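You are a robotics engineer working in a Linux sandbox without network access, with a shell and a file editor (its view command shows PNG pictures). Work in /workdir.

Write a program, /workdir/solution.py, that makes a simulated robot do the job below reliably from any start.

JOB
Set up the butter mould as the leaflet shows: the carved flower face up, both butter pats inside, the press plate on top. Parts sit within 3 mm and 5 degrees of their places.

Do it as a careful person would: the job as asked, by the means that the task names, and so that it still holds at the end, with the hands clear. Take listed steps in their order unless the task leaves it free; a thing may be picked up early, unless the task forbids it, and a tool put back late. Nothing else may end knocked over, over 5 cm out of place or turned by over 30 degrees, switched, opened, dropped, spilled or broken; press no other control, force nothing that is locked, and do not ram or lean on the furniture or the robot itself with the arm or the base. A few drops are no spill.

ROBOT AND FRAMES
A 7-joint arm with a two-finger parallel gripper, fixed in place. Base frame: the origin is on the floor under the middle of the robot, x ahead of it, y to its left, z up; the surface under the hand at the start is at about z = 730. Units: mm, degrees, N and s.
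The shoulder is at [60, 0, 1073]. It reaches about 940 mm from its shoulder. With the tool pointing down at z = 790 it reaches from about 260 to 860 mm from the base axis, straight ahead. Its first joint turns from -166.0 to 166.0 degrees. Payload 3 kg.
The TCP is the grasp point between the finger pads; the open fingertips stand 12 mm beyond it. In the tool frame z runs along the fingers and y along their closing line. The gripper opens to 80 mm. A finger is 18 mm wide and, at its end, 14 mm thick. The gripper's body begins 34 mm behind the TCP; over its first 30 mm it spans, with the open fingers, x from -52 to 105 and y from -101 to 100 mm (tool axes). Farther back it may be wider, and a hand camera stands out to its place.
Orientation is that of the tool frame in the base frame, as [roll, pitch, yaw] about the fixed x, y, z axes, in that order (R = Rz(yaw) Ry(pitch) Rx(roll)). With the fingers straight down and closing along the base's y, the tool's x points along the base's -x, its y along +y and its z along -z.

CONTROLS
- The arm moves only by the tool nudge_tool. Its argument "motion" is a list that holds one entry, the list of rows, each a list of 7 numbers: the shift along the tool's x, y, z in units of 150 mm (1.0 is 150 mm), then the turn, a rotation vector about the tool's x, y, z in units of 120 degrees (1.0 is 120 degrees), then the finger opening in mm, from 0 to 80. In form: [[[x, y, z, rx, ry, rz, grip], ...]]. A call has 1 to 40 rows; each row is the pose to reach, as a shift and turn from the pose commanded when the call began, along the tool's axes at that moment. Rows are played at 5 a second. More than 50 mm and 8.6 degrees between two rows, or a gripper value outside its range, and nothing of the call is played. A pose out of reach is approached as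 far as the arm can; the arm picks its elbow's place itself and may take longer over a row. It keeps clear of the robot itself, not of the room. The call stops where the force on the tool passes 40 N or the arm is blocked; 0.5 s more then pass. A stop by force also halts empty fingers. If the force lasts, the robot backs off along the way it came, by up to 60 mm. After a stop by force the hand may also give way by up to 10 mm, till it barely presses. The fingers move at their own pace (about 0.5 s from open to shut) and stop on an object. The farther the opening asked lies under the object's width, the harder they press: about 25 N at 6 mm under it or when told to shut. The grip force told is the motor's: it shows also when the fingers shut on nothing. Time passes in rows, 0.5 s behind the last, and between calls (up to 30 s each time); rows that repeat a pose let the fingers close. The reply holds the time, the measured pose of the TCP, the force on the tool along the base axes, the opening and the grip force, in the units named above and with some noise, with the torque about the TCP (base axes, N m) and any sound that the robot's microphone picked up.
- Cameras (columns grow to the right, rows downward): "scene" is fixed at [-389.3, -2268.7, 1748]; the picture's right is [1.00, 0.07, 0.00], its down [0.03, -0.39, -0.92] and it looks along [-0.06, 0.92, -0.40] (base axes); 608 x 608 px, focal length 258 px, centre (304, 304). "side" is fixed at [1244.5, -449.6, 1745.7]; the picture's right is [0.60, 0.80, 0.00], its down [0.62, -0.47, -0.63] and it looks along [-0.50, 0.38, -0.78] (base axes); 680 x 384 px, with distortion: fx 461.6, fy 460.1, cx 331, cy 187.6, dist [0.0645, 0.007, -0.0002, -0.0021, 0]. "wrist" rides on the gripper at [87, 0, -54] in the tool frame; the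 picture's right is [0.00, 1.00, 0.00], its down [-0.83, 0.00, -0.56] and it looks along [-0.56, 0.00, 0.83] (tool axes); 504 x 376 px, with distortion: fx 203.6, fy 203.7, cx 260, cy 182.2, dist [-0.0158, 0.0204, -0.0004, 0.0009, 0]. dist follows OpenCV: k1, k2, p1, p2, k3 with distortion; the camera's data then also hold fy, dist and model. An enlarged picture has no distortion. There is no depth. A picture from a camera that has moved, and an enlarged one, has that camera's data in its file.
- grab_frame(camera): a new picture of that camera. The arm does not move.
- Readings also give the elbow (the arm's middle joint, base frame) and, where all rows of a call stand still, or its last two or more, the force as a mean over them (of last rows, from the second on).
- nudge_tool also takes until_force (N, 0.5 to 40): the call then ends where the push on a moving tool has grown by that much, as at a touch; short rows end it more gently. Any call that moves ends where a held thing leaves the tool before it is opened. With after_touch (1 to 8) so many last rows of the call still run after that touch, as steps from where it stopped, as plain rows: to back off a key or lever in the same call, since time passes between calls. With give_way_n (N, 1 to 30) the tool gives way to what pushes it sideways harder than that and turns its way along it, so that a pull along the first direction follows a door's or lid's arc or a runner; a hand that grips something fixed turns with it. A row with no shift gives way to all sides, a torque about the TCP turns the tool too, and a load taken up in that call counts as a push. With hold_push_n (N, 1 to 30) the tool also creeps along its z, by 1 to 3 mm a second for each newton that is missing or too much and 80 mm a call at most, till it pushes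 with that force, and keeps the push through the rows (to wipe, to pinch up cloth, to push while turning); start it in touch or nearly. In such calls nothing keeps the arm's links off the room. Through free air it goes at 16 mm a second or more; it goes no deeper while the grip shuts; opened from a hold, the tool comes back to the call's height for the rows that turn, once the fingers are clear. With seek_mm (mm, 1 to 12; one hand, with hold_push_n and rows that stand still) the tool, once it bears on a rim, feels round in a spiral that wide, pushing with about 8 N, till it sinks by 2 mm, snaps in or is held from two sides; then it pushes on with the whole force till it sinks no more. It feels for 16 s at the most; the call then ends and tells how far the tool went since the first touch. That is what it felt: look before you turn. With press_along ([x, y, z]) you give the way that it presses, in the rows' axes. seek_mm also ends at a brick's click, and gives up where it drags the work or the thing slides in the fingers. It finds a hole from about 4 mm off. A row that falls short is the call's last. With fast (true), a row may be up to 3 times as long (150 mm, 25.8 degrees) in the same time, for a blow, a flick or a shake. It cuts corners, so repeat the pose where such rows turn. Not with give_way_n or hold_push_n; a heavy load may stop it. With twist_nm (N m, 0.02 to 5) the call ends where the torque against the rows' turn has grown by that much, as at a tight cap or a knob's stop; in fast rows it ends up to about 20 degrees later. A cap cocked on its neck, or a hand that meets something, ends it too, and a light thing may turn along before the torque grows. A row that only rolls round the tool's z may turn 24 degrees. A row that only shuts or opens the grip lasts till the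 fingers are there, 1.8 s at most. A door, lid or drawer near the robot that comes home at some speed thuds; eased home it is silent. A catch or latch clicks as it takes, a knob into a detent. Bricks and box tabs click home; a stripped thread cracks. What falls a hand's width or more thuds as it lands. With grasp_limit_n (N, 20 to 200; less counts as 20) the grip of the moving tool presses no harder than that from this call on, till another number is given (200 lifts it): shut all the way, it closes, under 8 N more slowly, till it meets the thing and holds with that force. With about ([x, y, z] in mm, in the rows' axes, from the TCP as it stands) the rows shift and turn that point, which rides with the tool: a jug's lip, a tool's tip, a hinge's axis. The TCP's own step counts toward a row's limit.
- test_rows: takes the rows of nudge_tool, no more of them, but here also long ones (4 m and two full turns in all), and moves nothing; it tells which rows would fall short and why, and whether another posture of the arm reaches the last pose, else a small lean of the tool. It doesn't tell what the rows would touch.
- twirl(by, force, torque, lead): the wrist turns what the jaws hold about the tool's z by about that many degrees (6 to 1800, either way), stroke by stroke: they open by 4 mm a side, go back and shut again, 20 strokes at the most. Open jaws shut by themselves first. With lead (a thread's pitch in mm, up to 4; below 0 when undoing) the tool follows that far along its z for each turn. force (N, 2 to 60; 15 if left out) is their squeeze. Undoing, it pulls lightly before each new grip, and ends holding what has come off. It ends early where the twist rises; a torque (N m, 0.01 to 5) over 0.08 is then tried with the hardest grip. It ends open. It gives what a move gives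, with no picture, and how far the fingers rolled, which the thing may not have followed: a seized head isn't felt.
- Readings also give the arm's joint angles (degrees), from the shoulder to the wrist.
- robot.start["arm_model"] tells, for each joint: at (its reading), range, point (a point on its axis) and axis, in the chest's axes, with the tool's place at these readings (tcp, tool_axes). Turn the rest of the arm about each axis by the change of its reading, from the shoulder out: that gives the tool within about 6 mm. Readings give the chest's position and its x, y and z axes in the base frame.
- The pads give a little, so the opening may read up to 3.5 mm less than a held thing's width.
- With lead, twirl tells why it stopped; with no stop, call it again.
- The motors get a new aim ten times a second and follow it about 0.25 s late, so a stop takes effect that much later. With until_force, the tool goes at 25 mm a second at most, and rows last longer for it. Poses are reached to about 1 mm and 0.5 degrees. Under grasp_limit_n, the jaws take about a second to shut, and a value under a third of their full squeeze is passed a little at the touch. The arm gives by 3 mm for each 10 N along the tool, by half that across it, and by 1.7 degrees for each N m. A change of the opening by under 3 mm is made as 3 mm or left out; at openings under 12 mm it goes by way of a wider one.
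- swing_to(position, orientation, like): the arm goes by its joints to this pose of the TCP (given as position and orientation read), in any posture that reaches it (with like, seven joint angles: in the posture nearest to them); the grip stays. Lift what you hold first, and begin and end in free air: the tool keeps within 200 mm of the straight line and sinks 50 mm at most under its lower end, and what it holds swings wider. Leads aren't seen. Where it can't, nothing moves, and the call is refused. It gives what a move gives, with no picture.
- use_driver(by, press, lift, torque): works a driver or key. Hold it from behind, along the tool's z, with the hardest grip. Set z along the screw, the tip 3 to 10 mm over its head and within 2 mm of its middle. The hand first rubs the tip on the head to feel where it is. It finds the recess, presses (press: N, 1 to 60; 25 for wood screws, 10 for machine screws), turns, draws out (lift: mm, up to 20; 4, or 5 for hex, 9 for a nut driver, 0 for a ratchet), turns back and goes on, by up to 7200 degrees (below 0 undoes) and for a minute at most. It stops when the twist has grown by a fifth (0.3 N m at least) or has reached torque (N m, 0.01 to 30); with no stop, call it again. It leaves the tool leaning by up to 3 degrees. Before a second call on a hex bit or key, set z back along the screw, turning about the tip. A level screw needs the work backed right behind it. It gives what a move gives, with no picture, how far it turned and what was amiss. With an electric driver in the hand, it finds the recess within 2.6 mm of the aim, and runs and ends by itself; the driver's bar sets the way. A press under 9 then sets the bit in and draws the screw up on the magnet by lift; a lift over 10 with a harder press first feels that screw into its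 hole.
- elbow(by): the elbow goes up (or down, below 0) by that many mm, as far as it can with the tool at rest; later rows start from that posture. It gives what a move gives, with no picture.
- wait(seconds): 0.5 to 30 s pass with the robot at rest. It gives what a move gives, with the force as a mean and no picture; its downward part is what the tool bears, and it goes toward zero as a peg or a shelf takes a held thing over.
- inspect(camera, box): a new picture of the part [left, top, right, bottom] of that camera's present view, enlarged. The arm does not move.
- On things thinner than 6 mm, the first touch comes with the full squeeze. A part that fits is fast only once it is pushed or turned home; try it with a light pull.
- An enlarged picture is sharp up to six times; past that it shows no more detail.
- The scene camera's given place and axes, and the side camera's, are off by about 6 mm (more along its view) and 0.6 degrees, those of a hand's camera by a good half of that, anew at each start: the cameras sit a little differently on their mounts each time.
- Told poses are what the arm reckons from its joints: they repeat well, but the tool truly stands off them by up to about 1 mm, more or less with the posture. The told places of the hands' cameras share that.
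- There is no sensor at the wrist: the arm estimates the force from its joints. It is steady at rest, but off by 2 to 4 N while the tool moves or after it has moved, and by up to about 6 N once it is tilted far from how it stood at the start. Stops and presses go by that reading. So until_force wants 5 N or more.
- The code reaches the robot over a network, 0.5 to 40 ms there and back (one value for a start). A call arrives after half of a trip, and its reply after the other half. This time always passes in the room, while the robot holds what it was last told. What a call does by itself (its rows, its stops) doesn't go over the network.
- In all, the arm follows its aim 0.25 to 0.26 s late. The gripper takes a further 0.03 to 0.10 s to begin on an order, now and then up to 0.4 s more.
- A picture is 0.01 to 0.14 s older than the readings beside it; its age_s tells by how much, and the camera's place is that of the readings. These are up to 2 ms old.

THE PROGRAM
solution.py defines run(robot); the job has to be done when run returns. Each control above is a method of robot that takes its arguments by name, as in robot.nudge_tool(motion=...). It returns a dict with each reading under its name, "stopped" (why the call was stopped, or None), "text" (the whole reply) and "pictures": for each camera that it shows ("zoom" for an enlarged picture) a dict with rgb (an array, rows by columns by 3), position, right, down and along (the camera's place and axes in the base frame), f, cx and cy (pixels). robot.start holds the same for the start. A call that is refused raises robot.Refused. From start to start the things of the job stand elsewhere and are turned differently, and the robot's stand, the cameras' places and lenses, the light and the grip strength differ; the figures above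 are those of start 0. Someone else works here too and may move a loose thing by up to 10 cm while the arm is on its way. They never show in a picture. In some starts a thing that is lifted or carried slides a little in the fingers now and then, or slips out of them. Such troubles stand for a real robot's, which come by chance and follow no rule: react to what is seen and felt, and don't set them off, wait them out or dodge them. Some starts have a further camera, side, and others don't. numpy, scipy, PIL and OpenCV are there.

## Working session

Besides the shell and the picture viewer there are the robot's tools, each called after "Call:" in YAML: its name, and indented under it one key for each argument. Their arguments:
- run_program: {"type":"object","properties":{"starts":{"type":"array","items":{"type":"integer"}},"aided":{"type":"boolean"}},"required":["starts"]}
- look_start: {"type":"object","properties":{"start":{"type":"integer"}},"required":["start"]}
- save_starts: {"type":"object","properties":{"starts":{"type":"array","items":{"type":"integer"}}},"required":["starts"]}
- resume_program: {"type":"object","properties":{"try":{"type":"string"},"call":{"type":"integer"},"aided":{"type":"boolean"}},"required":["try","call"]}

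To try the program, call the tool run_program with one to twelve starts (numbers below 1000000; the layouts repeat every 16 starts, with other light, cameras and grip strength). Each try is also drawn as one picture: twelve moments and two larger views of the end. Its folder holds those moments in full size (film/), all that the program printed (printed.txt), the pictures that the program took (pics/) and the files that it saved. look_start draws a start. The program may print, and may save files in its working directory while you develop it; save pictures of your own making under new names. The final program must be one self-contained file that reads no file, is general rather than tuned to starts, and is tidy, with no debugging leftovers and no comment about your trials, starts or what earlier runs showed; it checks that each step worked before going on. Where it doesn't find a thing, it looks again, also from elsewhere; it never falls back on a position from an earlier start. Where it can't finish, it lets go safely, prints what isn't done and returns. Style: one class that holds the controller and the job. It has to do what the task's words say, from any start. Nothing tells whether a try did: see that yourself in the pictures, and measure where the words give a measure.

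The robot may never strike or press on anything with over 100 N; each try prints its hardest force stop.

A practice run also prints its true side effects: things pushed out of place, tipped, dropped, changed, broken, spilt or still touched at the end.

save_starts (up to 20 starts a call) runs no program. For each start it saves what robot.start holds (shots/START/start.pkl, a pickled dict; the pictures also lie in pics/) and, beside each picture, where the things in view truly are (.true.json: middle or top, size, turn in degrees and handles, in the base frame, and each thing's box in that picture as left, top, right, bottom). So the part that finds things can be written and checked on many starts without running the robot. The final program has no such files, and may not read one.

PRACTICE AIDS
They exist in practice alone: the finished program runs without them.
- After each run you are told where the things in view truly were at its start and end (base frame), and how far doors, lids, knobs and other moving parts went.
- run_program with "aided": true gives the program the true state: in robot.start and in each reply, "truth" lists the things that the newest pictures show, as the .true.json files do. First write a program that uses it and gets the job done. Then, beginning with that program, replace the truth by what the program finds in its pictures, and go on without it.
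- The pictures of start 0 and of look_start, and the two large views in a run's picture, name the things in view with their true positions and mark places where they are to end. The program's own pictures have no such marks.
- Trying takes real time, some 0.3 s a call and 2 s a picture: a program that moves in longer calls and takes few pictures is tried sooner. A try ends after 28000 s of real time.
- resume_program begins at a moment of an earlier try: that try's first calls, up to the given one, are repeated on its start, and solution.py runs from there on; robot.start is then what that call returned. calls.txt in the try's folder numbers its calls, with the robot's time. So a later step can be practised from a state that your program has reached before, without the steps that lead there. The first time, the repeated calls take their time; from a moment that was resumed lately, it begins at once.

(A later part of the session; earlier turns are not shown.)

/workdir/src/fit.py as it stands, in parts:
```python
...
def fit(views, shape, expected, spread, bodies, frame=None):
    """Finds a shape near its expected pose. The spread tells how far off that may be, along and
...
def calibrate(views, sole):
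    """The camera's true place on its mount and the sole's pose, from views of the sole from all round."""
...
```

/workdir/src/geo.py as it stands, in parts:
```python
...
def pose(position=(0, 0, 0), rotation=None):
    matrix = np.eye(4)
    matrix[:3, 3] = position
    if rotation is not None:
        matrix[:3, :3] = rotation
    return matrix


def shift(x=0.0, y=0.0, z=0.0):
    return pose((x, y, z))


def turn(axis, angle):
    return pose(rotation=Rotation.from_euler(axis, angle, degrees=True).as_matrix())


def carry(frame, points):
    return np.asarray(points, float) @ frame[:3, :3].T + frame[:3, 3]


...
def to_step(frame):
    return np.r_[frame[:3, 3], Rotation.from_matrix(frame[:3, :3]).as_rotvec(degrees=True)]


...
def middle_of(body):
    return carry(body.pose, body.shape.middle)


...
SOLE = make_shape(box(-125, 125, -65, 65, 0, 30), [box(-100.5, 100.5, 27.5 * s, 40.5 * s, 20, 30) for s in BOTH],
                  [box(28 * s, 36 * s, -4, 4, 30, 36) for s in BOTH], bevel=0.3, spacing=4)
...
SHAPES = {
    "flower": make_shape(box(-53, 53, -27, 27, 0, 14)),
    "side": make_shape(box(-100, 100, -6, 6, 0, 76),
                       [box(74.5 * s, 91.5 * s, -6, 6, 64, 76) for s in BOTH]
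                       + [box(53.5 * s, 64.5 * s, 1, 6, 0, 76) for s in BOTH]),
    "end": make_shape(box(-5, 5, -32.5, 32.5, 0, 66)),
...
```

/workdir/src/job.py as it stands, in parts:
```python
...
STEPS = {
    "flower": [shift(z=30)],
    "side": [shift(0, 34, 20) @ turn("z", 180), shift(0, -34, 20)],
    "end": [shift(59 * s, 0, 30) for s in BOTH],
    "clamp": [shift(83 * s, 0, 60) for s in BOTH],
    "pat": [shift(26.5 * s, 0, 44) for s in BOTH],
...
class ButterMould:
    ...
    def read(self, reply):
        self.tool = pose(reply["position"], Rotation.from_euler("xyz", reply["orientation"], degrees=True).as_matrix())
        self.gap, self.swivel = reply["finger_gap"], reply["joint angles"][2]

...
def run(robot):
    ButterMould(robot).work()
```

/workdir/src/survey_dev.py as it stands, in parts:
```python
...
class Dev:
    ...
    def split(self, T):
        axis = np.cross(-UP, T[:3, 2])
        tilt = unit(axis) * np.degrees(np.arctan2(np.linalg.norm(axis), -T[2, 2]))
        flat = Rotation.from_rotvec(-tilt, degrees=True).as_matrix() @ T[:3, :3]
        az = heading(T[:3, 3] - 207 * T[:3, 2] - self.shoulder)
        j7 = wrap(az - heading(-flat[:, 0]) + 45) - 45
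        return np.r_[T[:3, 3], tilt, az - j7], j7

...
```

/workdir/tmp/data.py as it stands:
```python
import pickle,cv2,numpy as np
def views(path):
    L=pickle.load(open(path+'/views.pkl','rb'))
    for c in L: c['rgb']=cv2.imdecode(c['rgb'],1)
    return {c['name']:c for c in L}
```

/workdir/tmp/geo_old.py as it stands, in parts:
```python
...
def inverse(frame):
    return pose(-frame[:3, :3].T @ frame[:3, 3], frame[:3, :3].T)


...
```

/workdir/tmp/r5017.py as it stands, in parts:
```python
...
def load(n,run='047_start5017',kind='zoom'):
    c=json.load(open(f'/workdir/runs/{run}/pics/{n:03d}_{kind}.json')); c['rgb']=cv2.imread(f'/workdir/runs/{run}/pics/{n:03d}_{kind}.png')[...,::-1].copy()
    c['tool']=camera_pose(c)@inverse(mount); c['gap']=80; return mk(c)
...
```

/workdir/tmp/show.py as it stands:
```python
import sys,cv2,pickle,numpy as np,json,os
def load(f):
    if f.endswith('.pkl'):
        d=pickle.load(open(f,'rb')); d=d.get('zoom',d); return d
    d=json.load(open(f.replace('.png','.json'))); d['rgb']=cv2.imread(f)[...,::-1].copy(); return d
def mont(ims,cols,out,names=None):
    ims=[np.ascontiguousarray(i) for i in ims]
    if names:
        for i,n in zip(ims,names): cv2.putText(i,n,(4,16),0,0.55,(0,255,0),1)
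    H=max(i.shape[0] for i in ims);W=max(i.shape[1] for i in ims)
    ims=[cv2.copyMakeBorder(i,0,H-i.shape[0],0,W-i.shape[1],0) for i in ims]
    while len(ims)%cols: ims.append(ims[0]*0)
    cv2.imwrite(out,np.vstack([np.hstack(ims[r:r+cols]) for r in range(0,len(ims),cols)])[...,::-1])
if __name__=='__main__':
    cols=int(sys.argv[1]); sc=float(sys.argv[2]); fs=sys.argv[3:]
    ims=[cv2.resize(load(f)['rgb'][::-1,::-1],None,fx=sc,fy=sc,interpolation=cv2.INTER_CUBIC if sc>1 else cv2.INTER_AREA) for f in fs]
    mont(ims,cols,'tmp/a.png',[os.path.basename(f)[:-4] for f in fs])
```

```bash
cd /workdir && cat src/dev.py; cat build.sh; ls tmp old | head -150; tail -60 runs/054_start8001/calls.txt | cut -c1-220
```

```text
# ================================================================ development logging
import pickle, time, traceback
np.set_printoptions(precision=2, suppress=True, linewidth=220)
_log = open("log.txt", "w")
_rec = dict(views=[], fits=[])
def LOG(*a):
    print(*a, file=_log, flush=True)
_names = {id(v): k for k, v in SHAPES.items()}
_names.update({id(SOLE): "sole", id(LEAFLET): "leaflet", id(LEAFLET_ZONE): "zone", id(WORK_BOARD): "board"})
_fit = fit
_job = None
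def rel(T):
    return to_step(inverse(_job.sole.pose) @ T) if _job.sole else to_step(T)
def fit(views, shape, expected, spread, bodies, frame=None):
    r = _fit(views, shape, expected, spread, bodies, frame)
    ids = [v.id for v in views]
    name = _names.get(id(shape), "mould")
    _rec["fits"].append(dict(views=ids, name=name, pose=r.pose.copy(), expected=expected.copy(), support=r.support, spread=spread,
                             shape=dict(vars(shape)) if name == "mould" and len(_rec["fits"]) < 3000 else None,
                             frame=frame, bodies=[(_names.get(id(b.shape)), b.pose.copy()) for b in bodies]))
    LOG(f"      fit#{len(_rec['fits'])-1}", name, "v", ids if len(ids) < 5 else f"{ids[0]}..{ids[-1]}", *([] if name == "mould" else [rel(r.pose)]), "d", to_step(inverse(expected) @ r.pose), f"s={r.support:.2f} e={r.error:.2f} n={r.points}")
    return r
def _wrap(name, show):
    f = getattr(ButterMould, name)
    def g(self, *a, **k):
        if name not in ("plan", "misfit", "see_work"):
            LOG(f"> {name}", *[x if isinstance(x, (str, int, float)) else getattr(x, "kind", "") for x in a], f"t={self.time:.0f} call={_calls[0]} cpu={time.process_time() - _t0:.0f}")
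        try:
            r = f(self, *a, **k)
        except Exception as e:
            LOG(f"! {name}: {e!r}")
            raise
        t = show and show(self, a, r)
        if t: LOG(f"< {name}", t)
        return r
    setattr(ButterMould, name, g)
def _plan(p):
    return "none" if not p else f"cost={p.cost:.2f} grip={to_step(p.grip @ pose(rotation=DOWN))} w={p.width} open={p.opening} rel={p.release} target={rel(p.target)}"
for _n, _s in dict(find_mould=lambda s, a, r: f"{to_step(s.sole.pose)} E={to_step(s.mount_error)} tint={s.sole_tint} board={rel(s.board.pose)}",
                   survey=lambda s, a, r: "".join(f"\n   {p.kind} {rel(p.pose)} seat={p.seat} racked={p.racked}" for p in s.parts),
                   first_survey=lambda s, a, r: "".join(f"\n   {p.kind} {rel(p.pose)} seat={p.seat} racked={p.racked}" for p in s.parts),
                   find_loose=lambda s, a, r: f"{a[0]} " + (f"{rel(r.pose)} mid {middle_of(r)} s={r.support:.2f} c={r.colour:.2f} e={r.error:.2f} n={r.points}" if r else "None"),
                   plan=lambda s, a, r: _plan(r), pick=lambda s, a, r: f"gap={s.gap} at {to_step(a[0].pose)}", insert=lambda s, a, r: f"held at {rel(s.tool @ s.grip)}",
                   see_work=lambda s, a, r: f"seat {None if r is None else rel(r)} grip {to_step(inverse(s.grip) @ pose(rotation=DOWN))}",
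                   lower=lambda s, a, r: f"{r} {rel(s.tool @ s.grip)}", misfit=lambda s, a, r: f"{a[0].kind} {r}" if r[0] < 15 else "",
                   let_go=None, advance=None, build=None, make_way=None, carry_aside=lambda s, a, r: f"{r}", slide=lambda s, a, r: f"{r} {rel(a[0].pose)}",
                   set_down=None, free_hand=None, check_mould=None, seek_mould=None, check_placed=None).items():
    _wrap(_n, _s)
_read = ButterMould.read
def read(self, reply):
    _read(self, reply); self.time = reply["time"]; self.reply = reply
ButterMould.read = read
_play = ButterMould.play
def play(self, path, gaps=(), **limits):
    try:
        return _play(self, path, gaps, **limits)
    finally:
        r = self.reply; p = posture(self.tool, self.shoulder)
        LOG("    play", len(path), *[k[0] for k in limits], rel(self.tool)[:3], "err", to_step(inverse(path[-1]) @ self.tool)[:3], f"gap={self.gap} g={r['grasp_force']} F={r['contact_force']} str={p.stretch:.0f} J={[round(j) for j in r['joint angles']]}", (r["stopped"] or "")[:60],
            *[l[:100] for l in r["text"].split("\n") if any(w in l for w in ("sound", "heard", "thud", "reach", "microphone"))])
ButterMould.play = play
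_view_of = ButterMould.view_of
def view_of(self, picture):
    v = _view_of(self, picture); v.id = len(_rec["views"])
    d = dict(picture); d["rgb"] = cv2.imencode(".png", d["rgb"])[1]
    _rec["views"].append(dict(d, tool=self.tool, gap=self.gap, joints=self.reply["joint angles"]))
    return v
ButterMould.view_of = view_of
_calls = [0]
def _counted(robot):
    def count(f):
        def g(**k):
            _calls[0] += 1
            return f(**k)
        return g
    return Record(start=robot.start, Refused=robot.Refused, **{n: count(getattr(robot, n)) for n in ("nudge_tool", "inspect", "elbow", "wait")})
_build = ButterMould.build
def build(self, near):
    _rec.setdefault("states", {})[_calls[0]] = pickle.dumps({k: v for k, v in vars(self).items() if k not in ("robot", "reply", "earlier")})
    _rec.setdefault("earlier", {})[_calls[0]] = {z: [(v.id, v.camera, v.bodies) for v in vs] for z, vs in self.earlier.items()}
    return _build(self, near)
ButterMould.build = build
_remember = ButterMould.remember
def remember(self, scans):
    _remember(self, scans)
    for v in chain(*scans.values()):
        v.bodies = [(_names.get(id(b.shape)), b.pose.copy()) for b in self.bodies()]
ButterMould.remember = remember
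_find_loose = ButterMould.find_loose
def find_loose(self, kind, views, fallen):
    if fallen:
        _rec.setdefault("searches", []).append(dict(kind=kind, call=_calls[0], state=pickle.dumps({k: v for k, v in vars(self).items() if k not in ("robot", "reply", "earlier")}),
            views=[(v.id, v.camera, v.earlier and (v.earlier.id, v.earlier.camera, v.earlier.bodies)) for v in views]))
    return _find_loose(self, kind, views, fallen)
ButterMould.find_loose = find_loose
_t0 = time.process_time()
def run(robot):
    global _job, PATIENCE
    PATIENCE = 16
    _job = ButterMould(_counted(robot))
    try:
        _job.work()
    except Exception as e:
        LOG(traceback.format_exc()); print("CRASHED", repr(e))
    _rec.update(E=_job.mount_error, tint=_job.sole_tint, sole=_job.sole and _job.sole.pose, mount=_job.mount, board=_job.board and _job.board.pose)
    pickle.dump(_rec, open("rec.pkl", "wb"))
    print("views", len(_rec["views"]), f"cpu {time.process_time() - _t0:.0f}")
# forced drops, for practising the recovery
DROPS, FAR = {}, 0.3
_cross = ButterMould.cross
def cross(self, target):
    if not self.held or self.held.kind not in DROPS or _dropped.get(self.held.kind):
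        return _cross(self, target)
    rng = np.random.default_rng(int(abs(self.shoulder.sum() * 1e3 + self.robot.start["pictures"]["wrist"]["f"] * 1e3 + self.sole.pose[0, 3] * 100)) + len(_dropped))
    _dropped[self.held.kind] = True
    if rng.random() > DROPS[self.held.kind]:
        return _cross(self, target)
    way = route(self.aim, target, self.shoulder, 12)
    share = rng.uniform(0.25, 0.9) if rng.random() < FAR else rng.uniform(0, 0.25)
    mid = way[int(share * len(way))]
    _cross(self, shift(z=max(target[2, 3] - mid[2, 3], 0)) @ mid)
    self.move(self.aim @ turn("x", rng.uniform(-15, 15)) @ turn("y", rng.uniform(-8, 8)))
    part, self.held = self.held, None
    self.set_opening(80.0)
    self.lose(part, "was dropped for practice")
_dropped = {}
ButterMould.cross = cross
_grain = grain_agrees
def grain_agrees(view, body, bodies):
    r = _grain(view, body, bodies)
    sight = unit(carry(inverse(body.pose), view.camera[:3, 3]) - body.shape.middle)
    LOG("< grain", r, "view", view.id, "fit", len(_rec["fits"]) - 1, "sight", sight)
    return r
#!/bin/bash
cd /workdir; cat src/geo.py src/fit.py src/plan.py src/job.py > solution.py
[ "$1" = final ] || cat src/dev.py >> solution.py
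[ "$1" = drop ] && echo "DROPS = $2" >> solution.py
python3 -c "import ast;ast.parse(open('solution.py').read())"
old:
sol_018.py
solution_052.py
src_025
src_025b
src_027
src_030
src_031
src_032
src_035
src_036
src_042
src_045
src_050
src_v1
src_v2

tmp:
a.png
b.png
base.py
base_now.py
brief.sh
cal0.pkl
cal10.pkl
cal13.pkl
cal2.pkl
cal3.pkl
cal6.pkl
checks.pkl
col.pkl
data.py
dims.py
drop.py
e1.py
e10.py
e11.py
e2.py
e3.py
e4.py
e5.py
e6.py
e7.py
e70.py
e8.py
e9.py
ed.py
endcases.pkl
ev0.py
exp_pat.py
first.pkl
firstlib.py
fit_old.py
g.py
geo_old.py
h1.txt
h2.txt
judge.py
lib.py
m_side0.png
m_side1.png
m_wrist0.png
m_wrist1.png
mkfirst.py
mont.py
o1.txt
o2.txt
press.pkl
r5017.py
rec.py
rect.py
sheet.py
sheet3.py
sheet4.py
sheet5011.png
sheet5017.png
show.py
srch.py
st.py
t1.py
t10.py
t11.py
t12.py
t13.py
t14.py
t15.py
t16.py
t17.py
t18.py
t19.py
t2.py
t20.py
t21.py
t22.py
t23.py
t24.py
t3.py
t30.py
t31.py
t32.py
t33.py
t34.py
t35.py
t36.py
t4.py
t40.py
t41.py
t42.py
t43.py
t44.py
t45.py
t46.py
t47.py
t48.py
t49.py
t5.py
t50.py
t51.py
t52.py
t53.py
t54.py
t55.py
t56.py
t57.py
t58.py
t59.py
t6.py
t60.py
t61.py
t62.py
t63.out
t63.py
t64.py
t65.py
t66.py
t67.py
t68.py
t69.py
t7.py
t70.py
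t71.py
t72.py
t73.py
t8.py
t9.py
t9a.txt
t9b.txt
truth.py
unused.py
384 692.9 s nudge_tool
385 692.9 s inspect
386 694.7 s nudge_tool
387 696.4 s nudge_tool
388 698.0 s nudge_tool
389 699.3 s nudge_tool
390 704.2 s nudge_tool
391 705.5 s elbow
392 706.4 s nudge_tool
393 706.4 s inspect
394 706.5 s inspect
395 709.8 s nudge_tool
396 710.7 s nudge_tool
397 710.7 s inspect
398 710.8 s inspect
399 714.2 s nudge_tool
400 715.2 s nudge_tool
401 715.2 s inspect
402 715.2 s inspect
403 720.9 s nudge_tool
404 723.6 s nudge_tool
405 723.6 s inspect
406 725.7 s nudge_tool
407 729.2 s nudge_tool
408 731.8 s nudge_tool
409 733.6 s nudge_tool
410 738.4 s nudge_tool
411 739.3 s nudge_tool
412 740.3 s elbow
413 740.3 s inspect
414 741.7 s nudge_tool
415 741.7 s inspect
416 743.4 s nudge_tool
417 743.5 s inspect
418 748.4 s nudge_tool
419 753.1 s nudge_tool
420 754.1 s nudge_tool
421 754.1 s inspect
422 755.2 s nudge_tool
423 757.0 s nudge_tool
424 758.7 s nudge_tool
425 760.0 s nudge_tool
426 761.6 s nudge_tool
427 762.9 s nudge_tool
428 765.2 s nudge_tool
429 766.0 s elbow
430 766.9 s nudge_tool
431 767.0 s inspect
432 767.0 s inspect
433 770.3 s nudge_tool
434 771.1 s elbow
435 772.0 s nudge_tool
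436 772.1 s inspect
437 772.1 s inspect
438 775.6 s nudge_tool
439 776.5 s nudge_tool
440 776.5 s inspect
441 776.6 s inspect
442 778.6 s nudge_tool
443 779.6 s nudge_tool
```

```bash
cd /workdir && cat tmp/truth.py | head -60; grep -l "press.pkl" tmp/*.py; cat tmp/r5017.py; ls runs/054_start8001/pics | tail -8; cat runs/054_start8001/pics/$(ls runs/054_start8001/pics | tail -2 | head -1); ls runs | awk -F_ '{print $1}' | uniq -c | tail -22
```

```text
import json,numpy as np
def things(i):
    T={}
    for cam in ['side','wrist','scene']:
        for t in json.load(open(f'/workdir/shots/{i%16}/pics/000_{cam}.true.json'))['things']:
            T[(t['name'],tuple(t['centre']))]=t
    return list(T.values())
def sole(i):
    b=[t for t in things(i) if 'side' in t['name']]; c=np.mean([t['centre'] for t in b],0); a=np.radians(b[0]['yaw'])
    X=np.array([np.cos(a),np.sin(a),0]);Y=np.array([-np.sin(a),np.cos(a),0]); p=c+255*X-65*Y; p[2]=740
    q=np.round((np.array([p@X,p@Y]))/1)
    return p,b[0]['yaw']
tmp/t67.py
tmp/t68.py
exec(open('/workdir/tmp/lib.py').read())
import json,glob
st=pickle.load(open('/workdir/shots/5017/start.pkl','rb'))
tool0=pose(st['position'],Rotation.from_euler('xyz',st['orientation'],degrees=True).as_matrix())
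mount=inverse(tool0)@camera_pose(st['pictures']['wrist'])
def load(n,run='047_start5017',kind='zoom'):
    c=json.load(open(f'/workdir/runs/{run}/pics/{n:03d}_{kind}.json')); c['rgb']=cv2.imread(f'/workdir/runs/{run}/pics/{n:03d}_{kind}.png')[...,::-1].copy()
    c['tool']=camera_pose(c)@inverse(mount); c['gap']=80; return mk(c)
if __name__=='__main__':
    v0=load(0,kind='wrist'); v1=load(3)
    b0,m0=find_work_board(v0); print('start',to_step(b0),m0)
    b1,m1=find_work_board(v1); print('look',to_step(b1),m1)
    s=fit([v1],SOLE,b1@shift(y=-10),(15,15,3,.5,.5,3),[]); print(to_step(s.pose),s.support,s.points)
    if s.support<.6: s=find_shifted([v1],SOLE,b1,[]); print('shifted',to_step(s.pose),s.support,s.points)
    vs=[load(n) for n in (7,12,15,21,25,30)]
    for v in vs:
        f=fit([v],SOLE,s.pose,(6,6,4,.5,.5,1.5),[],s.pose); print(' cal',round(f.support,2),f.points)
    E,sp=calibrate(vs,s.pose); print(to_step(E),to_step(sp))
    for v in [v1]+vs: v.camera=v.told@E
    b=fit([v1]+vs,WORK_BOARD,shift(z=sp[2,3]-b1[2,3])@b1,(8,8,.05,.01,.01,2),[Record(shape=SOLE,pose=sp)]); print('board',b.support,b.points)
    S=Record(shape=SOLE,pose=sp)
    mont([draw(v0,[Record(shape=WORK_BOARD,pose=b0)]),draw(v1,[Record(shape=WORK_BOARD,pose=b1),s]),draw(vs[0],[S]),draw(vs[2],[S])],2,'/workdir/tmp/a.png')
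483_zoom.json
483_zoom.png
484_zoom.json
484_zoom.png
487_zoom.json
487_zoom.png
488_zoom.json
488_zoom.png
{"position": [526.9, 516.8, 1084.5], "right": [-0.2249, -0.9744, 0.0033], "down": [-0.8049, 0.1876, 0.5631], "along": [-0.5493, 0.1239, -0.8264], "f": 319.2, "cx": 260.9, "cy": 285.2, "age_s": 0.047}      4 031
      4 032
      4 033
      4 034
      8 035
      8 036
      8 037
      3 038
      1 039
      1 040
      1 041
      8 042
      1 043
      8 044
      8 045
      8 046
      8 047
      8 050
      8 051
      9 052
      1 053
      8 054
```

```bash
cd /workdir && sed -n 345,446p solution.py; cat tmp/lib.py tmp/rec.py | head -80
```

```text
    lit = ((np.array([face1, face2]) @ place[2, :3] > 0.6) & (facing > 0.08)).any(0)
    return Record(view=view, pixels=project(view, points), normal=sign * normal, slope=slope, scale=scale,
                  weight=np.select([lit & rim, lit, rim], [1.0, 0.7, 0.5], 0.25)[keep])


def outlines(views, shape, place, frame, bodies):
    lines = [outline(view, shape, place, frame, bodies) for view in views]
    return [line for line in lines if len(line.pixels) > 2]


def edge_strength(line, reach):
    """The colour step at each whole-pixel offset up to reach along an outline's normals, and its peaks."""
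    offsets = np.arange(-reach - 1, reach + 2.0)[None, :, None] * line.normal[:, None]
    aside = line.normal[:, None, ::-1] * [-1, 1]
    limit = np.array(line.view.image.shape[1::-1]) - 1
    colours = sum(sample(line.view.image, np.clip(line.pixels[:, None] + offsets + k * aside, 0, limit))
                  for k in (-2, 0, 2)) / 3
    level = gaussian_filter1d(colours, 6, axis=1)[:, 1:-1] + 20
    strength = np.linalg.norm((colours[:, 2:] - colours[:, :-2]) / level, axis=-1) / 2
    peak = strength >= maximum_filter1d(strength, 3, axis=1)
    peak[:, [0, -1]] = False
    return strength, peak * strength ** 2 / (strength ** 2 + 0.02 ** 2)


def search(views, shape, place, frame, spread, bodies, rounds=(3000, 1200, 600, 600, 400, 400)):
    """Tries many steps of the given spread; returns the pose whose edges meet the most, and its score."""
    random = np.random.default_rng(0)
    lines = outlines(views, shape, place, frame, bodies)
    if not lines:
        return place, 0.0
    slope = np.vstack([line.slope for line in lines]).astype(np.float32)
    scale = np.median(np.concatenate([line.scale for line in lines]))
    weight = np.concatenate([line.weight for line in lines])
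    reach = int(np.clip(3 * np.linalg.norm(slope * spread, axis=1).max(), 6, 90))
    peaks = np.vstack([edge_strength(line, reach)[1] for line in lines])
    peaks = np.pad(peaks - 0.5 * gaussian_filter1d(peaks, 4 * scale, axis=1), ((0, 0), (1, 1)))
    mean, cover = np.zeros(6), np.diag(np.square(spread))
    for count in rounds:
        width = np.sqrt(np.median((slope @ cover * slope).sum(1)))
        blur = max(0.3 * width, 0.4 * scale, 1.0)
        field = np.minimum(gaussian_filter1d(peaks, blur, axis=1) * blur * 2.5, 1.0)
        steps = random.multivariate_normal(mean, cover, count)
        index = np.clip(np.rint(steps.astype(np.float32) @ slope.T).astype(int) + reach + 1, 0, 2 * reach + 2)
        met = field[np.arange(len(slope)), index] @ weight / (weight.sum() + 4)
        score = met - 0.004 * ((steps / spread) ** 2).sum(1)
        best = steps[np.argsort(-score)[:25]]
        mean, cover = best[:8].mean(0), np.cov(best.T) + 0.1 * cover
    return frame @ from_step(best[0]) @ inverse(frame) @ place, score.max()


def refine(views, shape, place, expected, frame, spread, bodies):
    """Draws the shape onto the nearest edges, held to the expected pose by the given spread.

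    Returns a body, with the share of its outline that lies on edges, the mean distance that is left
    to them and the fit's information matrix.
    """
    support, error, points, information = 0.0, 1.0, 0, np.zeros((6, 6))
    hold = 1 / np.square(spread)
    for window in (1.5, 1.0, 0.7, 0.6):
        information, pull, hits = np.zeros((6, 6)), np.zeros(6), []
        for line in outlines(views, shape, place, frame, bodies):
            width = np.maximum(window * line.scale, 1.2)
            reach = int(2 * width.max() + 2)
            strength, peaks = edge_strength(line, reach)
            offsets = np.arange(-reach, reach + 1)
            choice = peaks * np.sqrt(strength) * np.exp(-0.5 * (offsets / width[:, None]) ** 2)
            rows, at = np.arange(len(choice)), choice.argmax(1).clip(1, 2 * reach - 1)
            before, here, after = (strength[rows, at + k] for k in (-1, 0, 1))
            curve = np.minimum(2 * (before + after - 2 * here), -1e-6)
            offset = offsets[at] + np.clip((before - after) / curve, -0.5, 0.5)
            weight = line.weight * peaks[rows, at] / (1 + (offset / width) ** 2) ** 2 / (0.36 * (1 + line.scale ** 2))
            information += line.slope.T @ (line.slope * weight[:, None])
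            pull += line.slope.T @ (weight * offset)
            hits.append([peaks[rows, at] * (np.abs(offset) < 1.3 * width), line.weight,
                         np.minimum(np.abs(offset) / line.scale, 1), line.weight * line.scale * peaks[rows, at] + 1e-9])
        if not hits:
            break
        hit, counts, miss, sharpness = np.hstack(hits)
        support, error, points = np.average(hit, weights=counts), np.average(miss, weights=sharpness), len(hit)
        strayed = to_step(inverse(frame) @ place @ inverse(expected) @ frame)
        step = np.linalg.solve(information + np.diag(hold), pull - hold * strayed)
        place = frame @ from_step(step) @ inverse(frame) @ place
    return Record(shape=shape, pose=place, support=support, error=error, points=points, information=information)


def fit(views, shape, expected, spread, bodies, frame=None):
    """Finds a shape near its expected pose. The spread tells how far off that may be, along and
    about the axes of the frame, which is the shape's own at its middle if none is given."""
    frame = expected @ pose(shape.middle) if frame is None else frame
    spread = np.array(spread, float)
    places = [search(views, shape, expected, frame, spread, bodies)[0]]
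    if spread.max() > 3:
        narrow = np.minimum(spread, np.maximum(spread / 4, 1))
        places = [search(views, shape, place, frame, narrow, bodies)[0] for place in (*places, expected)]
    fits = [refine(views, shape, place, expected, frame, spread, bodies) for place in places]
    return max(fits, key=lambda found: (found.support - 0.3 * found.error) * min(found.points, 50))


def seen_shift(view, body, place, bodies):
    """How far a body's outline moves in a view, in mm at the most, if the body takes another pose."""
    line = outline(view, body.shape, body.pose, body.pose, bodies)
    return np.abs(line.slope @ to_step(inverse(body.pose) @ place) / line.scale).max(initial=0)
import sys,time,pickle; sys.path[:0]=['/workdir/tmp']
for _f in ('geo','fit','plan'):
    try: exec(compile(open(f'/workdir/src/{_f}.py').read(),f'/workdir/src/{_f}.py','exec'))
    except FileNotFoundError: pass
from data import views as loadviews
from show import mont
from truth import things, sole as truesole
np.set_printoptions(precision=2,suppress=True,linewidth=200)
def mk(c,E=np.eye(4),ref=0):
    told=camera_pose(c); rgb=c['rgb'].astype(np.float32)
    b=hand_boxes(c['gap'],np.zeros(3))[:-1]+[[-1.5],[1.5]]
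    l=np.log(cv2.GaussianBlur(rgb,(0,0),1.2)+4)
    return Record(told=told,camera=told@E,f=c['f'],centre=np.array([c['cx'],c['cy']])-.5,rgb=c['rgb'],name=c.get('name'),
       hand=Record(pose=c['tool'],shape=Record(boxes=b,bounds=np.array([b[:,0].min(0),b[:,1].max(0)]))),
       image=cv2.GaussianBlur(rgb,(0,0),0.9),tints=np.dstack([l[...,0]+l[...,2]-2*l[...,1],l[...,2]-l[...,0],l[...,1]])-np.float32(ref))
def draw(v,items,bodies=(),im=None,col=(0,255,0)):
    im=v.rgb.copy() if im is None else im
    for b in items:
        l=outline(v,b.shape,b.pose,b.pose,[o for o in bodies if o is not b])
        for a in l.pixels: cv2.circle(im,tuple(int(x*8) for x in a),6,col,-1,cv2.LINE_AA,3)
    return im
KIND={'carved flower plate':'flower','grooved side board':'side','dark end board':'end','red clamp':'clamp','butter pat':'pat','knobbed press plate':'press','butter mould sole':'sole'}
def trueparts(s):
    out=[]
    for t in things(s):
        if t['name'] in KIND:
            k=KIND[t['name']]; out.append((k,shift(*t['centre'])@turn('z',t['yaw'])@shift(z=-t['size'][2]/2),t['tilt']))
    return out
exec(open('/workdir/tmp/lib.py').read())
ALL=dict(SHAPES,sole=SOLE,leaflet=LEAFLET,zone=LEAFLET_ZONE,board=WORK_BOARD)
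class Rec:
        s.d=pickle.load(open(f'/workdir/runs/{path}/rec.pkl','rb')); s.fits=s.d['fits']; s.cache={}
        if int(path[:3])<=25: t=s.d['tint']; s.d['tint']=np.float32([t[0]+t[1],t[1]-t[0],t[2]])
    def view(s,i):
        if i not in s.cache:
            c=dict(s.d['views'][i]); c['rgb']=cv2.imdecode(c['rgb'],1); s.cache[i]=mk(c,s.d['E'],s.d['tint']); s.cache[i].id=i
        return s.cache[i]
    def shape(s,k): f=s.fits[k]; return Record(**f['shape']) if f.get('shape') else ALL[f['name']]
    def bodies(s,k): return [Record(shape=ALL[n],pose=p,name=n) for n,p in s.fits[k]['bodies']]
    def showfit(s,k,which='pose',others=False):
        f=s.fits[k]; out=[]
        for i in f['views'][-3:]:
            v=s.view(i); im=draw(v,[Record(shape=s.shape(k),pose=f[which])],s.bodies(k))
            if others: im=draw(v,[b for b in s.bodies(k) if b.name not in('zone','board','leaflet')],s.bodies(k)+[Record(shape=s.shape(k),pose=f[which])],im,(255,0,255))
            out.append(im)
        return out
if __name__=='__main__':
    r=Rec(sys.argv[1]); ims=[]
    for a in sys.argv[3:]:
        if a[0]=='v': ims.append(r.view(int(a[1:])).rgb)
        elif a[0]=='e': ims+=r.showfit(int(a[1:]),'expected')
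        elif a[0]=='o': ims+=r.showfit(int(a[1:]),'pose',True)
        else: ims+=r.showfit(int(a))
    mont([i[::-1,::-1] for i in ims],int(sys.argv[2]),'/workdir/tmp/a.png')
```

```bash
cd /workdir && cat tmp/t67.py | head -40; cat tmp/t68.py | head -40; cat > tmp/pr.py <<'EOF'
exec(open('/workdir/tmp/r5017.py').read().split("if __name__")[0])
exec(open('/workdir/src/job.py').read().split("def step_of")[0])
import os
def prep(run):
    s=int(run.split('start')[1])
    ns=sorted(int(os.path.basename(x).split('_')[0]) for x in glob.glob(f'/workdir/runs/{run}/pics/*_zoom.png'))
    p,yaw=truesole(s); sole=shift(*p)@turn('z',yaw)
    vs=[load(n,run) for n in ns[2:8]]
    E,sp=calibrate(vs,sole)
    return dict(run=run,E=E,sole=sp,ns=ns)
if __name__=='__main__':
    runs=[os.path.basename(r) for r in sorted(glob.glob('/workdir/runs/05[124]_*')+glob.glob('/workdir/runs/04[67]_*')) if '047_start5017' not in r]
    from multiprocessing import Pool
    def safe(r):
        try: return prep(r)
        except Exception as e: print(r,e)
    with Pool(2) as P: out=[o for o in P.map(safe,runs) if o]
    pickle.dump(out,open('/workdir/tmp/pr.pkl','wb'))
    for o in out: print(o['run'],to_step(o['E']),to_step(o['sole']))
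EOF
OMP_NUM_THREADS=1 python3 tmp/pr.py
```

```text
import sys,glob,os,re
sys.argv=sys.argv[:1]
exec(open('/workdir/tmp/rec.py').read().split("if __name__")[0])
num=lambda s:np.array([float(x) for x in s.split()])
rows=[]
for d in sorted(glob.glob('/workdir/runs/03[58]*')+glob.glob('/workdir/runs/04[24]*')):
    name=os.path.basename(d)
    if not os.path.exists(d+'/rec.pkl'): continue
    r=Rec(name); L=open(d+'/log.txt').read().split('\n'); kind=None; state=None
    for i,l in enumerate(L):
        m=re.match(r'> advance (\w+)',l)
        if m: kind=m[1]; state=None; grips=[]; soles=[]
        if kind!='press': continue
        m=re.match(r'< plan cost=\S+ grip=\[(.*?)\]',l)
        if m: plan=num(m[1])
        m=re.match(r'< see_work seat \[(.*?)\] grip \[(.*?)\]',l)
        if m: seat=num(m[1]); grips.append(num(m[2]))
        m=re.match(r'< lower True \[(.*?)\]',l)
        if m:
            low=num(m[1]); state=1
            tcp=num(re.match(r'\s+play \d+ \[(.*?)\]',L[i+3])[1]); tcp0=num(re.search(r'\[(.*?)\]',L[i-1])[1])
        m=re.match(r'\s+fit#(\d+) press v \[\d+, \d+, \d+\] \[(.*?)\]',l)
        if m and state:
            state=None; k=int(m[1]); f=r.fits[k]; bodies=r.bodies(k); sole=[b for b in bodies if b.name=='sole'][0]
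            press=Record(shape=SHAPES['press'],pose=f['expected']); views=[r.view(i) for i in f['views']]
            others=[b for b in bodies if b is not sole]+[press]
            for v in views:
                seen=fit([v],SOLE,sole.pose,(1,1,1,.2,.2,.2),others); v.camera=sole.pose@inverse(seen.pose)@v.camera
            p=fit_part('press',views,f['expected'],(2,2,1.5,2,2,2),bodies)
            fin=to_step(inverse(sole.pose)@p.pose@pose(press.shape.middle))[:2]
            tool=inverse(sole.pose)@r.d['views'][f['views'][0]-2]['tool']
            R2=np.array([unit(tool[:2,0]),unit(tool[:2,1])]); out=unit(-(inverse(sole.pose)@[60,0,0,1])[:2])
            rows.append(dict(name=name,fin=fin,seat=seat,low=low,tcp=tcp,tcp0=tcp0,plan=plan,grips=grips,R=R2,out=out,tool=tool))
            print(name,'fin',fin,'seat',seat[:2],'tcp',tcp0,tcp[:2],'fin-tcp(tool)',R2@(fin-tcp[:2]),'fin-low',R2@(fin-low[:2]),'plan',plan[:2],'out',R2@out,flush=True)
pickle.dump(rows,open('/workdir/tmp/press.pkl','wb'))
import pickle,numpy as np
np.set_printoptions(precision=2,suppress=True,linewidth=200)
rows=pickle.load(open('/workdir/tmp/press.pkl','rb'))
def reg(title,y,cols):
    Y=np.concatenate([y(r) for r in rows]); A=np.vstack([np.array([c(r) for c in cols.values()]).T for r in rows])
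    c,*_=np.linalg.lstsq(A,Y,rcond=None); res=(Y-A@c).reshape(-1,2); se=np.sqrt(np.diag(np.linalg.inv(A.T@A)))*res.std()
    print(title,'rms before',np.sqrt((Y**2).mean()).round(2),'after',res.std(0),'max',np.sort(np.linalg.norm(res,axis=1))[-3:],{k:(round(a,2),round(b,2)) for k,a,b in zip(cols,c,se)})
tx=lambda r:r['R'][0]; ty=lambda r:r['R'][1]; out=lambda r:r['out']; seat=lambda r:r['seat'][:2]
mx=lambda r:np.array([1.,0]); my=lambda r:np.array([0,1.])
def gripdrift(r):
    g=r['grips'][-1]-r['grips'][-2]; s=np.sign(np.cos(np.radians(r['low'][5]))); return -s*g[:2]
def grip1(r):
    g=r['grips'][-2]-r['plan']; s=np.sign(np.cos(np.radians(r['low'][5]))); return -s*g[:2]
fin=lambda r:r['fin']
reg('fin',fin,dict(tx=tx,ty=ty,out=out))
reg('fin',fin,dict(tx=tx,out=out))
reg('fin',fin,dict(tx=tx,out=out,seat=seat))
reg('fin',fin,dict(tx=tx,out=out,mx=mx,my=my))
reg('fin',fin,dict(tx=tx,ty=ty,out=out,seat=seat,drift=gripdrift,g1=grip1))
reg('fin',fin,dict(tx=tx,ty=ty,out=out,mx=mx,my=my,seat=seat,drift=gripdrift,g1=grip1))
reg('fin-low',lambda r:r['fin']-r['low'][:2],dict(tx=tx,ty=ty,out=out))
reg('fin-low',lambda r:r['fin']-r['low'][:2],dict(tx=tx,ty=ty,out=out,drift=gripdrift,g1=grip1))
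reg('low-seat',lambda r:r['low'][:2]-r['seat'][:2],dict(tx=tx,ty=ty,out=out))
reg('seat',seat,dict(tx=tx,ty=ty,out=out))
reg('drift',gripdrift,dict(tx=tx,ty=ty,out=out))
reg('g1',grip1,dict(tx=tx,ty=ty,out=out))
reg('fin+creep',lambda r:r['fin']+1.3*r['out'],dict(tx=tx))
reg('fin+creep',lambda r:r['fin']+1.3*r['out'],dict(tx=tx,ty=ty))
046_start5008 [ 1.74 -2.37 -2.02 -0.12  0.26  0.11] [749.01  40.49 739.73   0.     0.01 -89.97]
046_start5009 [-1.72 -2.37 -2.37  0.15 -0.17 -0.14] [432.18 559.35 739.66   0.    -0.02 -45.11]
046_start5010 [ 0.5   0.94  0.61 -0.17  0.03  0.11] [650.    40.64 740.38   0.01  -0.01 -89.83]
046_start5011 [ 1.73  1.    3.37 -0.13  0.02  0.28] [466.78 524.19 739.75   0.01   0.01 -45.02]
046_start5012 [-2.51  0.13 -5.63 -0.11 -0.12  0.07] [749.41 141.22 740.47   0.01   0.01 -89.85]
046_start5013 [ 0.9   0.01  1.41  0.18 -0.16 -0.09] [649.78 -10.14 740.27   0.01   0.   -90.1 ]
046_start5014 [ 0.16 -0.58  4.73 -0.16 -0.1   0.04] [649.11 190.24 738.95   0.01   0.01 -90.06]
046_start5015 [-5.81 -0.48  2.63  0.25  0.04  0.02] [650.39 140.18 739.75   0.    -0.01 -90.09]
047_start5016 [ 1.21  1.94 -1.62  0.04 -0.09  0.12] [430.23 558.87 739.87   0.01   0.01 -44.89]
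047_start5018 [-4.18 -0.31  8.08 -0.05  0.19 -0.11] [648.98  91.04 739.67  -0.02  -0.02 -89.63]
047_start5019 [-0.04  3.23  1.27  0.14  0.11  0.08] [466.96 523.96 739.94   0.01  -0.02 -45.02]
047_start5020 [ 0.69  4.77 -0.2  -0.04 -0.09  0.06] [649.97  91.13 739.79  -0.01  -0.01 -90.02]
047_start5021 [-3.37  0.04  6.64 -0.1   0.03  0.19] [650.19  90.2  739.98   0.    -0.01 -89.99]
047_start5022 [ 0.98 -0.89 -4.17 -0.09  0.32 -0.07] [395.47 595.09 739.72  -0.    -0.02 -45.02]
047_start5023 [-4.31  2.03  2.78 -0.01  0.21  0.12] [650.47 139.54 739.48  -0.    -0.01 -90.14]
051_start5017 [-1.47  4.38  5.36  0.2  -0.01  0.11] [650.59  39.52 739.34  -0.01  -0.02 -90.01]
051_start6000 [-2.21  3.38 -1.21 -0.1   0.02  0.02] [749.22  40.2  739.9    0.    -0.   -89.98]
051_start6001 [ 2.23 -1.19 -0.55  0.29  0.01  0.15] [430.34 558.7  739.57  -0.     0.   -44.89]
051_start6002 [ 3.49  1.44 -1.51  0.25  0.06 -0.21] [649.12  39.99 739.86  -0.01  -0.01 -89.97]
051_start6003 [ 0.65 -0.54 -1.6   0.04 -0.12  0.14] [467.3  524.46 740.27   0.01  -0.01 -45.03]
051_start6004 [-4.16 -0.24  0.04  0.08  0.02 -0.03] [750.74 139.37 740.03  -0.01  -0.02 -90.03]
051_start6005 [-0.3   0.6   0.91  0.33  0.03 -0.02] [649.36 -10.09 739.7   -0.02  -0.01 -89.82]
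051_start6006 [-2.6  -1.2  -3.48  0.33  0.36  0.22] [649.52 190.09 739.89   0.     0.   -90.02]
052_start6007 [-3.6  -1.86  0.1  -0.16 -0.17 -0.15] [650.89 140.84 739.65   0.02   0.01 -89.96]
052_start6008 [-1.16  0.46  0.4   0.06  0.36  0.07] [430.52 558.37 739.93  -0.01   0.   -44.91]
052_start6009 [ 3.45 -0.5   1.32 -0.62 -0.13 -0.13] [649.69  39.89 739.04  -0.01   0.   -90.14]
052_start6010 [-0.39  1.2   6.05 -0.06 -0.16 -0.07] [649.33  89.46 739.66  -0.01  -0.02 -89.94]
052_start6011 [ 1.86  0.56 12.14 -0.36 -0.23 -0.15] [466.9  523.1  739.8    0.     0.   -45.18]
052_start6012 [-0.24  0.67 -2.14 -0.08  0.11  0.21] [651.25  89.18 740.82  -0.03  -0.06 -89.9 ]
052_start6013 [-1.59  0.31 -0.98  0.12  0.24  0.2 ] [649.19  90.23 739.43  -0.01  -0.01 -90.22]
052_start6014 [ 0.93  0.56 -1.51 -0.04  0.31 -0.03] [396.68 594.12 739.48   0.     0.   -45.33]
052_start6015 [ 0.42 -3.91 -0.04  0.01 -0.03  0.17] [649.86 139.59 739.71  -0.01  -0.01 -89.74]
054_start8000 [ 4.34 -0.98  1.31 -0.36  0.34  0.2 ] [751.33  39.23 739.91  -0.01  -0.04 -90.04]
054_start8001 [ 0.55  2.76 -7.06 -0.13 -0.01 -0.13] [431.07 559.22 739.76  -0.01   0.01 -44.91]
054_start8002 [ 0.12 -1.1  -0.25  0.17 -0.15 -0.1 ] [650.46  41.49 739.76   0.01  -0.01 -89.87]
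054_start8003 [-1.14 -0.23  1.67  0.07  0.21  0.06] [466.14 523.95 740.16   0.02  -0.   -44.91]
054_start8004 [ 1.68  4.52 -0.63 -0.04 -0.18 -0.17] [749.03 140.61 740.04  -0.02  -0.   -89.93]
054_start8005 [-3.75  1.62 -3.51  0.12 -0.2   0.18] [650.86  -9.53 739.52  -0.    -0.   -89.94]
054_start8006 [ 3.04 -0.64 -5.88 -0.08  0.04  0.17] [650.53 189.52 739.92  -0.     0.02 -89.92]
054_start8007 [-0.73  0.24  3.73  0.14 -0.1  -0.14] [650.54 139.52 739.73   0.01  -0.02 -90.02]
```

```bash
cd /workdir && cat > tmp/pr2.py <<'EOF'
exec(open('/workdir/tmp/pr.py').read().split("if __name__=='__main__':\n    runs")[0])
def setup(o,back=0):
    run=o['run']; ns=o['ns'][-6-back:len(o['ns'])-back][1::2]
    vs=[load(n,run) for n in ns]
    for v in vs: v.camera=v.told@o['E']
    sole=Record(shape=SOLE,pose=o['sole'])
    def parts(): return [Record(kind=k,shape=SHAPES[k],pose=sole.pose@s) for k in STEPS for s in STEPS[k]]
    sole.pose=fit(vs,SOLE,sole.pose,(3,3,.5,.1,.1,1),parts()).pose
    P=parts()
    for v in vs:
        seen=fit([v],SOLE,sole.pose,(1,1,1,.2,.2,.2),P); v.camera=sole.pose@inverse(seen.pose)@v.camera
    return vs,sole,P
def one(o):
    vs,sole,P=setup(o); r={'run':o['run']}
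    for i,p in enumerate(P):
        if p.kind in('flower','pat'): continue
        others=[sole]+[q for q in P if q is not p]
        f=fit(vs,p.shape,p.pose,(2,2,1.5,2,2,2),others)
        g=fit(vs,p.shape,p.pose,(2,2,.1,.1,.1,2),others)
        d=lambda f:carry(inverse(sole.pose),middle_of(f))-carry(inverse(sole.pose),middle_of(p))
        r[p.kind+str(i)]=(d(f),d(g),f.support)
    return r
if __name__=='__main__':
    from multiprocessing import Pool
    out=pickle.load(open('/workdir/tmp/pr.pkl','rb'))
    with Pool(2) as Pl: R=Pl.map(one,out)
    pickle.dump(R,open('/workdir/tmp/pr2.pkl','wb'))
    for r in R:
        print(r['run'],'press',r['press9'][0],r['press9'][1][:2],round(r['press9'][2],2),'sides x',np.array([r['side1'][1][0],r['side2'][1][0]]),'ends x',np.array([r['end3'][1][0],r['end4'][1][0]]),'clamps',np.array([r['clamp5'][1][0],r['clamp6'][1][0]]))
EOF
OMP_NUM_THREADS=1 python3 tmp/pr2.py
```

```text
046_start5008 press [ 0.9  -1.02 -0.42] [ 0.91 -1.09] 1.0 sides x [-0.36 -0.75] ends x [-0.35 -0.28] clamps [-1.03 -1.14]
046_start5009 press [-0.99 -0.13  0.42] [-0.98 -0.09] 0.95 sides x [0.48 0.16] ends x [ 0.61 -0.49] clamps [ 0.37 -0.07]
046_start5010 press [-0.19 -1.67 -0.33] [-0.18 -1.74] 0.99 sides x [-0.66 -0.65] ends x [-1.25 -0.32] clamps [-0.32 -1.2 ]
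046_start5011 press [-0.53 -1.16 -0.24] [-0.53 -1.2 ] 0.99 sides x [-0.64 -0.41] ends x [-0.39 -0.88] clamps [-0.89 -1.32]
046_start5012 press [-0.72 -0.35 -0.25] [-0.7 -0.4] 0.99 sides x [-0.86 -0.77] ends x [-1.36 -1.08] clamps [-1.47 -1.39]
046_start5013 press [ 0.86 -1.16 -0.04] [ 0.86 -1.19] 0.99 sides x [-0.46 -0.55] ends x [-0.5  -0.17] clamps [-1.35 -1.2 ]
046_start5014 press [-1.72 -1.42  0.1 ] [-1.72 -1.4 ] 0.95 sides x [-0.73 -0.72] ends x [-1.23 -1.39] clamps [-1.55 -1.6 ]
046_start5015 press [ 0.33 -1.5   0.3 ] [ 0.33 -1.43] 0.99 sides x [-0.78 -0.84] ends x [-0.69 -1.71] clamps [-1.61 -1.  ]
047_start5016 press [-1.35 -1.04 -0.28] [-1.34 -1.08] 0.96 sides x [-0.83 -0.86] ends x [-1.15 -0.59] clamps [-1.16 -1.72]
047_start5018 press [ 0.68 -1.18 -0.13] [ 0.69 -1.21] 0.99 sides x [-0.65 -0.61] ends x [-0.59 -1.16] clamps [-0.53 -1.29]
047_start5019 press [-0.42 -1.3   0.01] [-0.42 -1.31] 0.99 sides x [-0.64 -0.8 ] ends x [-1.14 -0.92] clamps [-1.25 -1.46]
047_start5020 press [-1.37 -0.98 -0.29] [-1.36 -1.03] 0.96 sides x [-0.76 -0.82] ends x [-1.51  0.24] clamps [-1.53 -1.63]
047_start5021 press [ 1.05  0.11 -0.13] [1.04 0.05] 0.97 sides x [-0.64 -0.38] ends x [-0.43 -1.02] clamps [-1.18 -1.3 ]
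047_start5022 press [1.54 0.49 0.18] [1.54 0.49] 0.95 sides x [-0.03  0.3 ] ends x [ 0.39 -0.57] clamps [-0.64 -0.82]
047_start5023 press [ 0.41 -1.3  -0.11] [ 0.41 -1.32] 0.99 sides x [-0.42 -0.11] ends x [-0.74 -0.99] clamps [-0.36 -0.44]
051_start5017 press [ 1.06  0.51 -0.41] [1.07 0.4 ] 0.97 sides x [-0.75 -0.21] ends x [-0.14 -0.95] clamps [-0.78 -1.21]
051_start6000 press [ 0.   -0.64 -0.44] [ 0.02 -0.73] 1.0 sides x [-0.74 -0.56] ends x [-0.77 -0.06] clamps [-0.96 -1.28]
051_start6001 press [-2.31  0.24 -0.36] [-2.29  0.16] 0.96 sides x [-0.75 -0.68] ends x [-1.41 -0.91] clamps [-1.01 -1.69]
051_start6002 press [ 0.92 -0.58 -0.42] [ 0.94 -0.66] 0.99 sides x [-0.73 -0.55] ends x [-0.24 -0.81] clamps [-0.78 -0.95]
051_start6003 press [-1.17  0.55 -0.41] [-1.16  0.45] 0.95 sides x [-0.72 -0.47] ends x [-0.18 -0.09] clamps [-1.33 -1.13]
051_start6004 press [ 0.52  0.39 -0.45] [0.54 0.31] 0.99 sides x [-0.59 -0.28] ends x [-0.82 -0.94] clamps [-0.85 -1.19]
051_start6005 press [ 0.81 -1.63 -0.31] [ 0.83 -1.7 ] 0.99 sides x [-0.37 -0.64] ends x [-0.35 -0.89] clamps [-0.72 -1.08]
051_start6006 press [-0.08 -1.36 -0.04] [-0.08 -1.36] 0.95 sides x [-0.67 -0.27] ends x [-0.77 -1.11] clamps [-1.17 -1.26]
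052_start6007 press [ 1.08 -1.63  0.2 ] [ 1.07 -1.59] 0.95 sides x [0.69 0.45] ends x [ 0.22 -0.36] clamps [ 0.12 -0.31]
052_start6008 press [-1.28 -1.69 -0.05] [-1.28 -1.69] 0.96 sides x [-0.83 -0.81] ends x [-1.09 -0.91] clamps [-1.01 -1.42]
052_start6009 press [ 1.12  0.23 -0.26] [1.13 0.14] 0.99 sides x [-0.11 -0.45] ends x [-0.06 -0.76] clamps [-0.79 -1.09]
052_start6010 press [-0.13 -0.73 -0.17] [-0.14 -0.77] 0.99 sides x [-0.66 -0.64] ends x [-1.41  0.01] clamps [-1.04 -1.1 ]
052_start6011 press [-0.51 -1.34 -0.03] [-0.52 -1.35] 0.99 sides x [-0.84 -0.74] ends x [-0.97  0.09] clamps [-1.24 -1.49]
052_start6012 press [ 0.47 -1.28 -0.3 ] [ 0.48 -1.31] 0.99 sides x [-0.52  0.13] ends x [-0.43  0.23] clamps [-0.28 -0.47]
052_start6013 press [-0.9  -0.69 -0.24] [-0.89 -0.73] 0.99 sides x [-0.81 -0.86] ends x [-1.6  -0.94] clamps [-1.41 -1.45]
052_start6014 press [2.08 0.06 0.29] [2.09 0.07] 0.96 sides x [0.75 0.81] ends x [ 1.08 -0.04] clamps [ 0.58 -0.09]
052_start6015 press [ 0.31 -0.9  -0.27] [ 0.33 -0.96] 0.98 sides x [-0.75 -0.63] ends x [-1.01 -0.94] clamps [-1.61 -1.05]
054_start8000 press [ 1.35 -0.48 -0.15] [ 1.36 -0.55] 0.97 sides x [ 0.03 -0.22] ends x [ 0.25 -0.65] clamps [-0.53 -0.68]
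054_start8001 press [-2.02  0.35 -0.57] [-1.99  0.21] 0.95 sides x [-0.36 -0.65] ends x [-1.32 -0.35] clamps [-0.88 -1.26]
054_start8002 press [-0.55 -0.87 -0.29] [-0.54 -0.92] 0.99 sides x [-0.82 -0.67] ends x [-1.34  0.14] clamps [-1.49 -1.49]
054_start8003 press [-0.21  0.85 -0.15] [-0.21  0.77] 0.99 sides x [-0.71 -0.66] ends x [-1.22  0.03] clamps [-1.14 -1.4 ]
054_start8004 press [-1.61  0.1  -0.19] [-1.6   0.04] 0.96 sides x [-0.86 -0.49] ends x [0.03 0.17] clamps [-1.26 -1.41]
054_start8005 press [ 0.24 -1.21 -0.4 ] [ 0.25 -1.28] 1.0 sides x [ 0.11 -0.08] ends x [-0.66 -0.1 ] clamps [-0.65 -0.8 ]
054_start8006 press [-1.53 -1.67  0.17] [-1.54 -1.6 ] 0.96 sides x [-0.7  -0.77] ends x [-0.08 -0.98] clamps [-1.04 -1.65]
054_start8007 press [-0.08 -0.42 -0.02] [-0.09 -0.47] 0.99 sides x [-0.7  -0.08] ends x [-0.68 -0.13] clamps [-1.11 -0.8 ]
```

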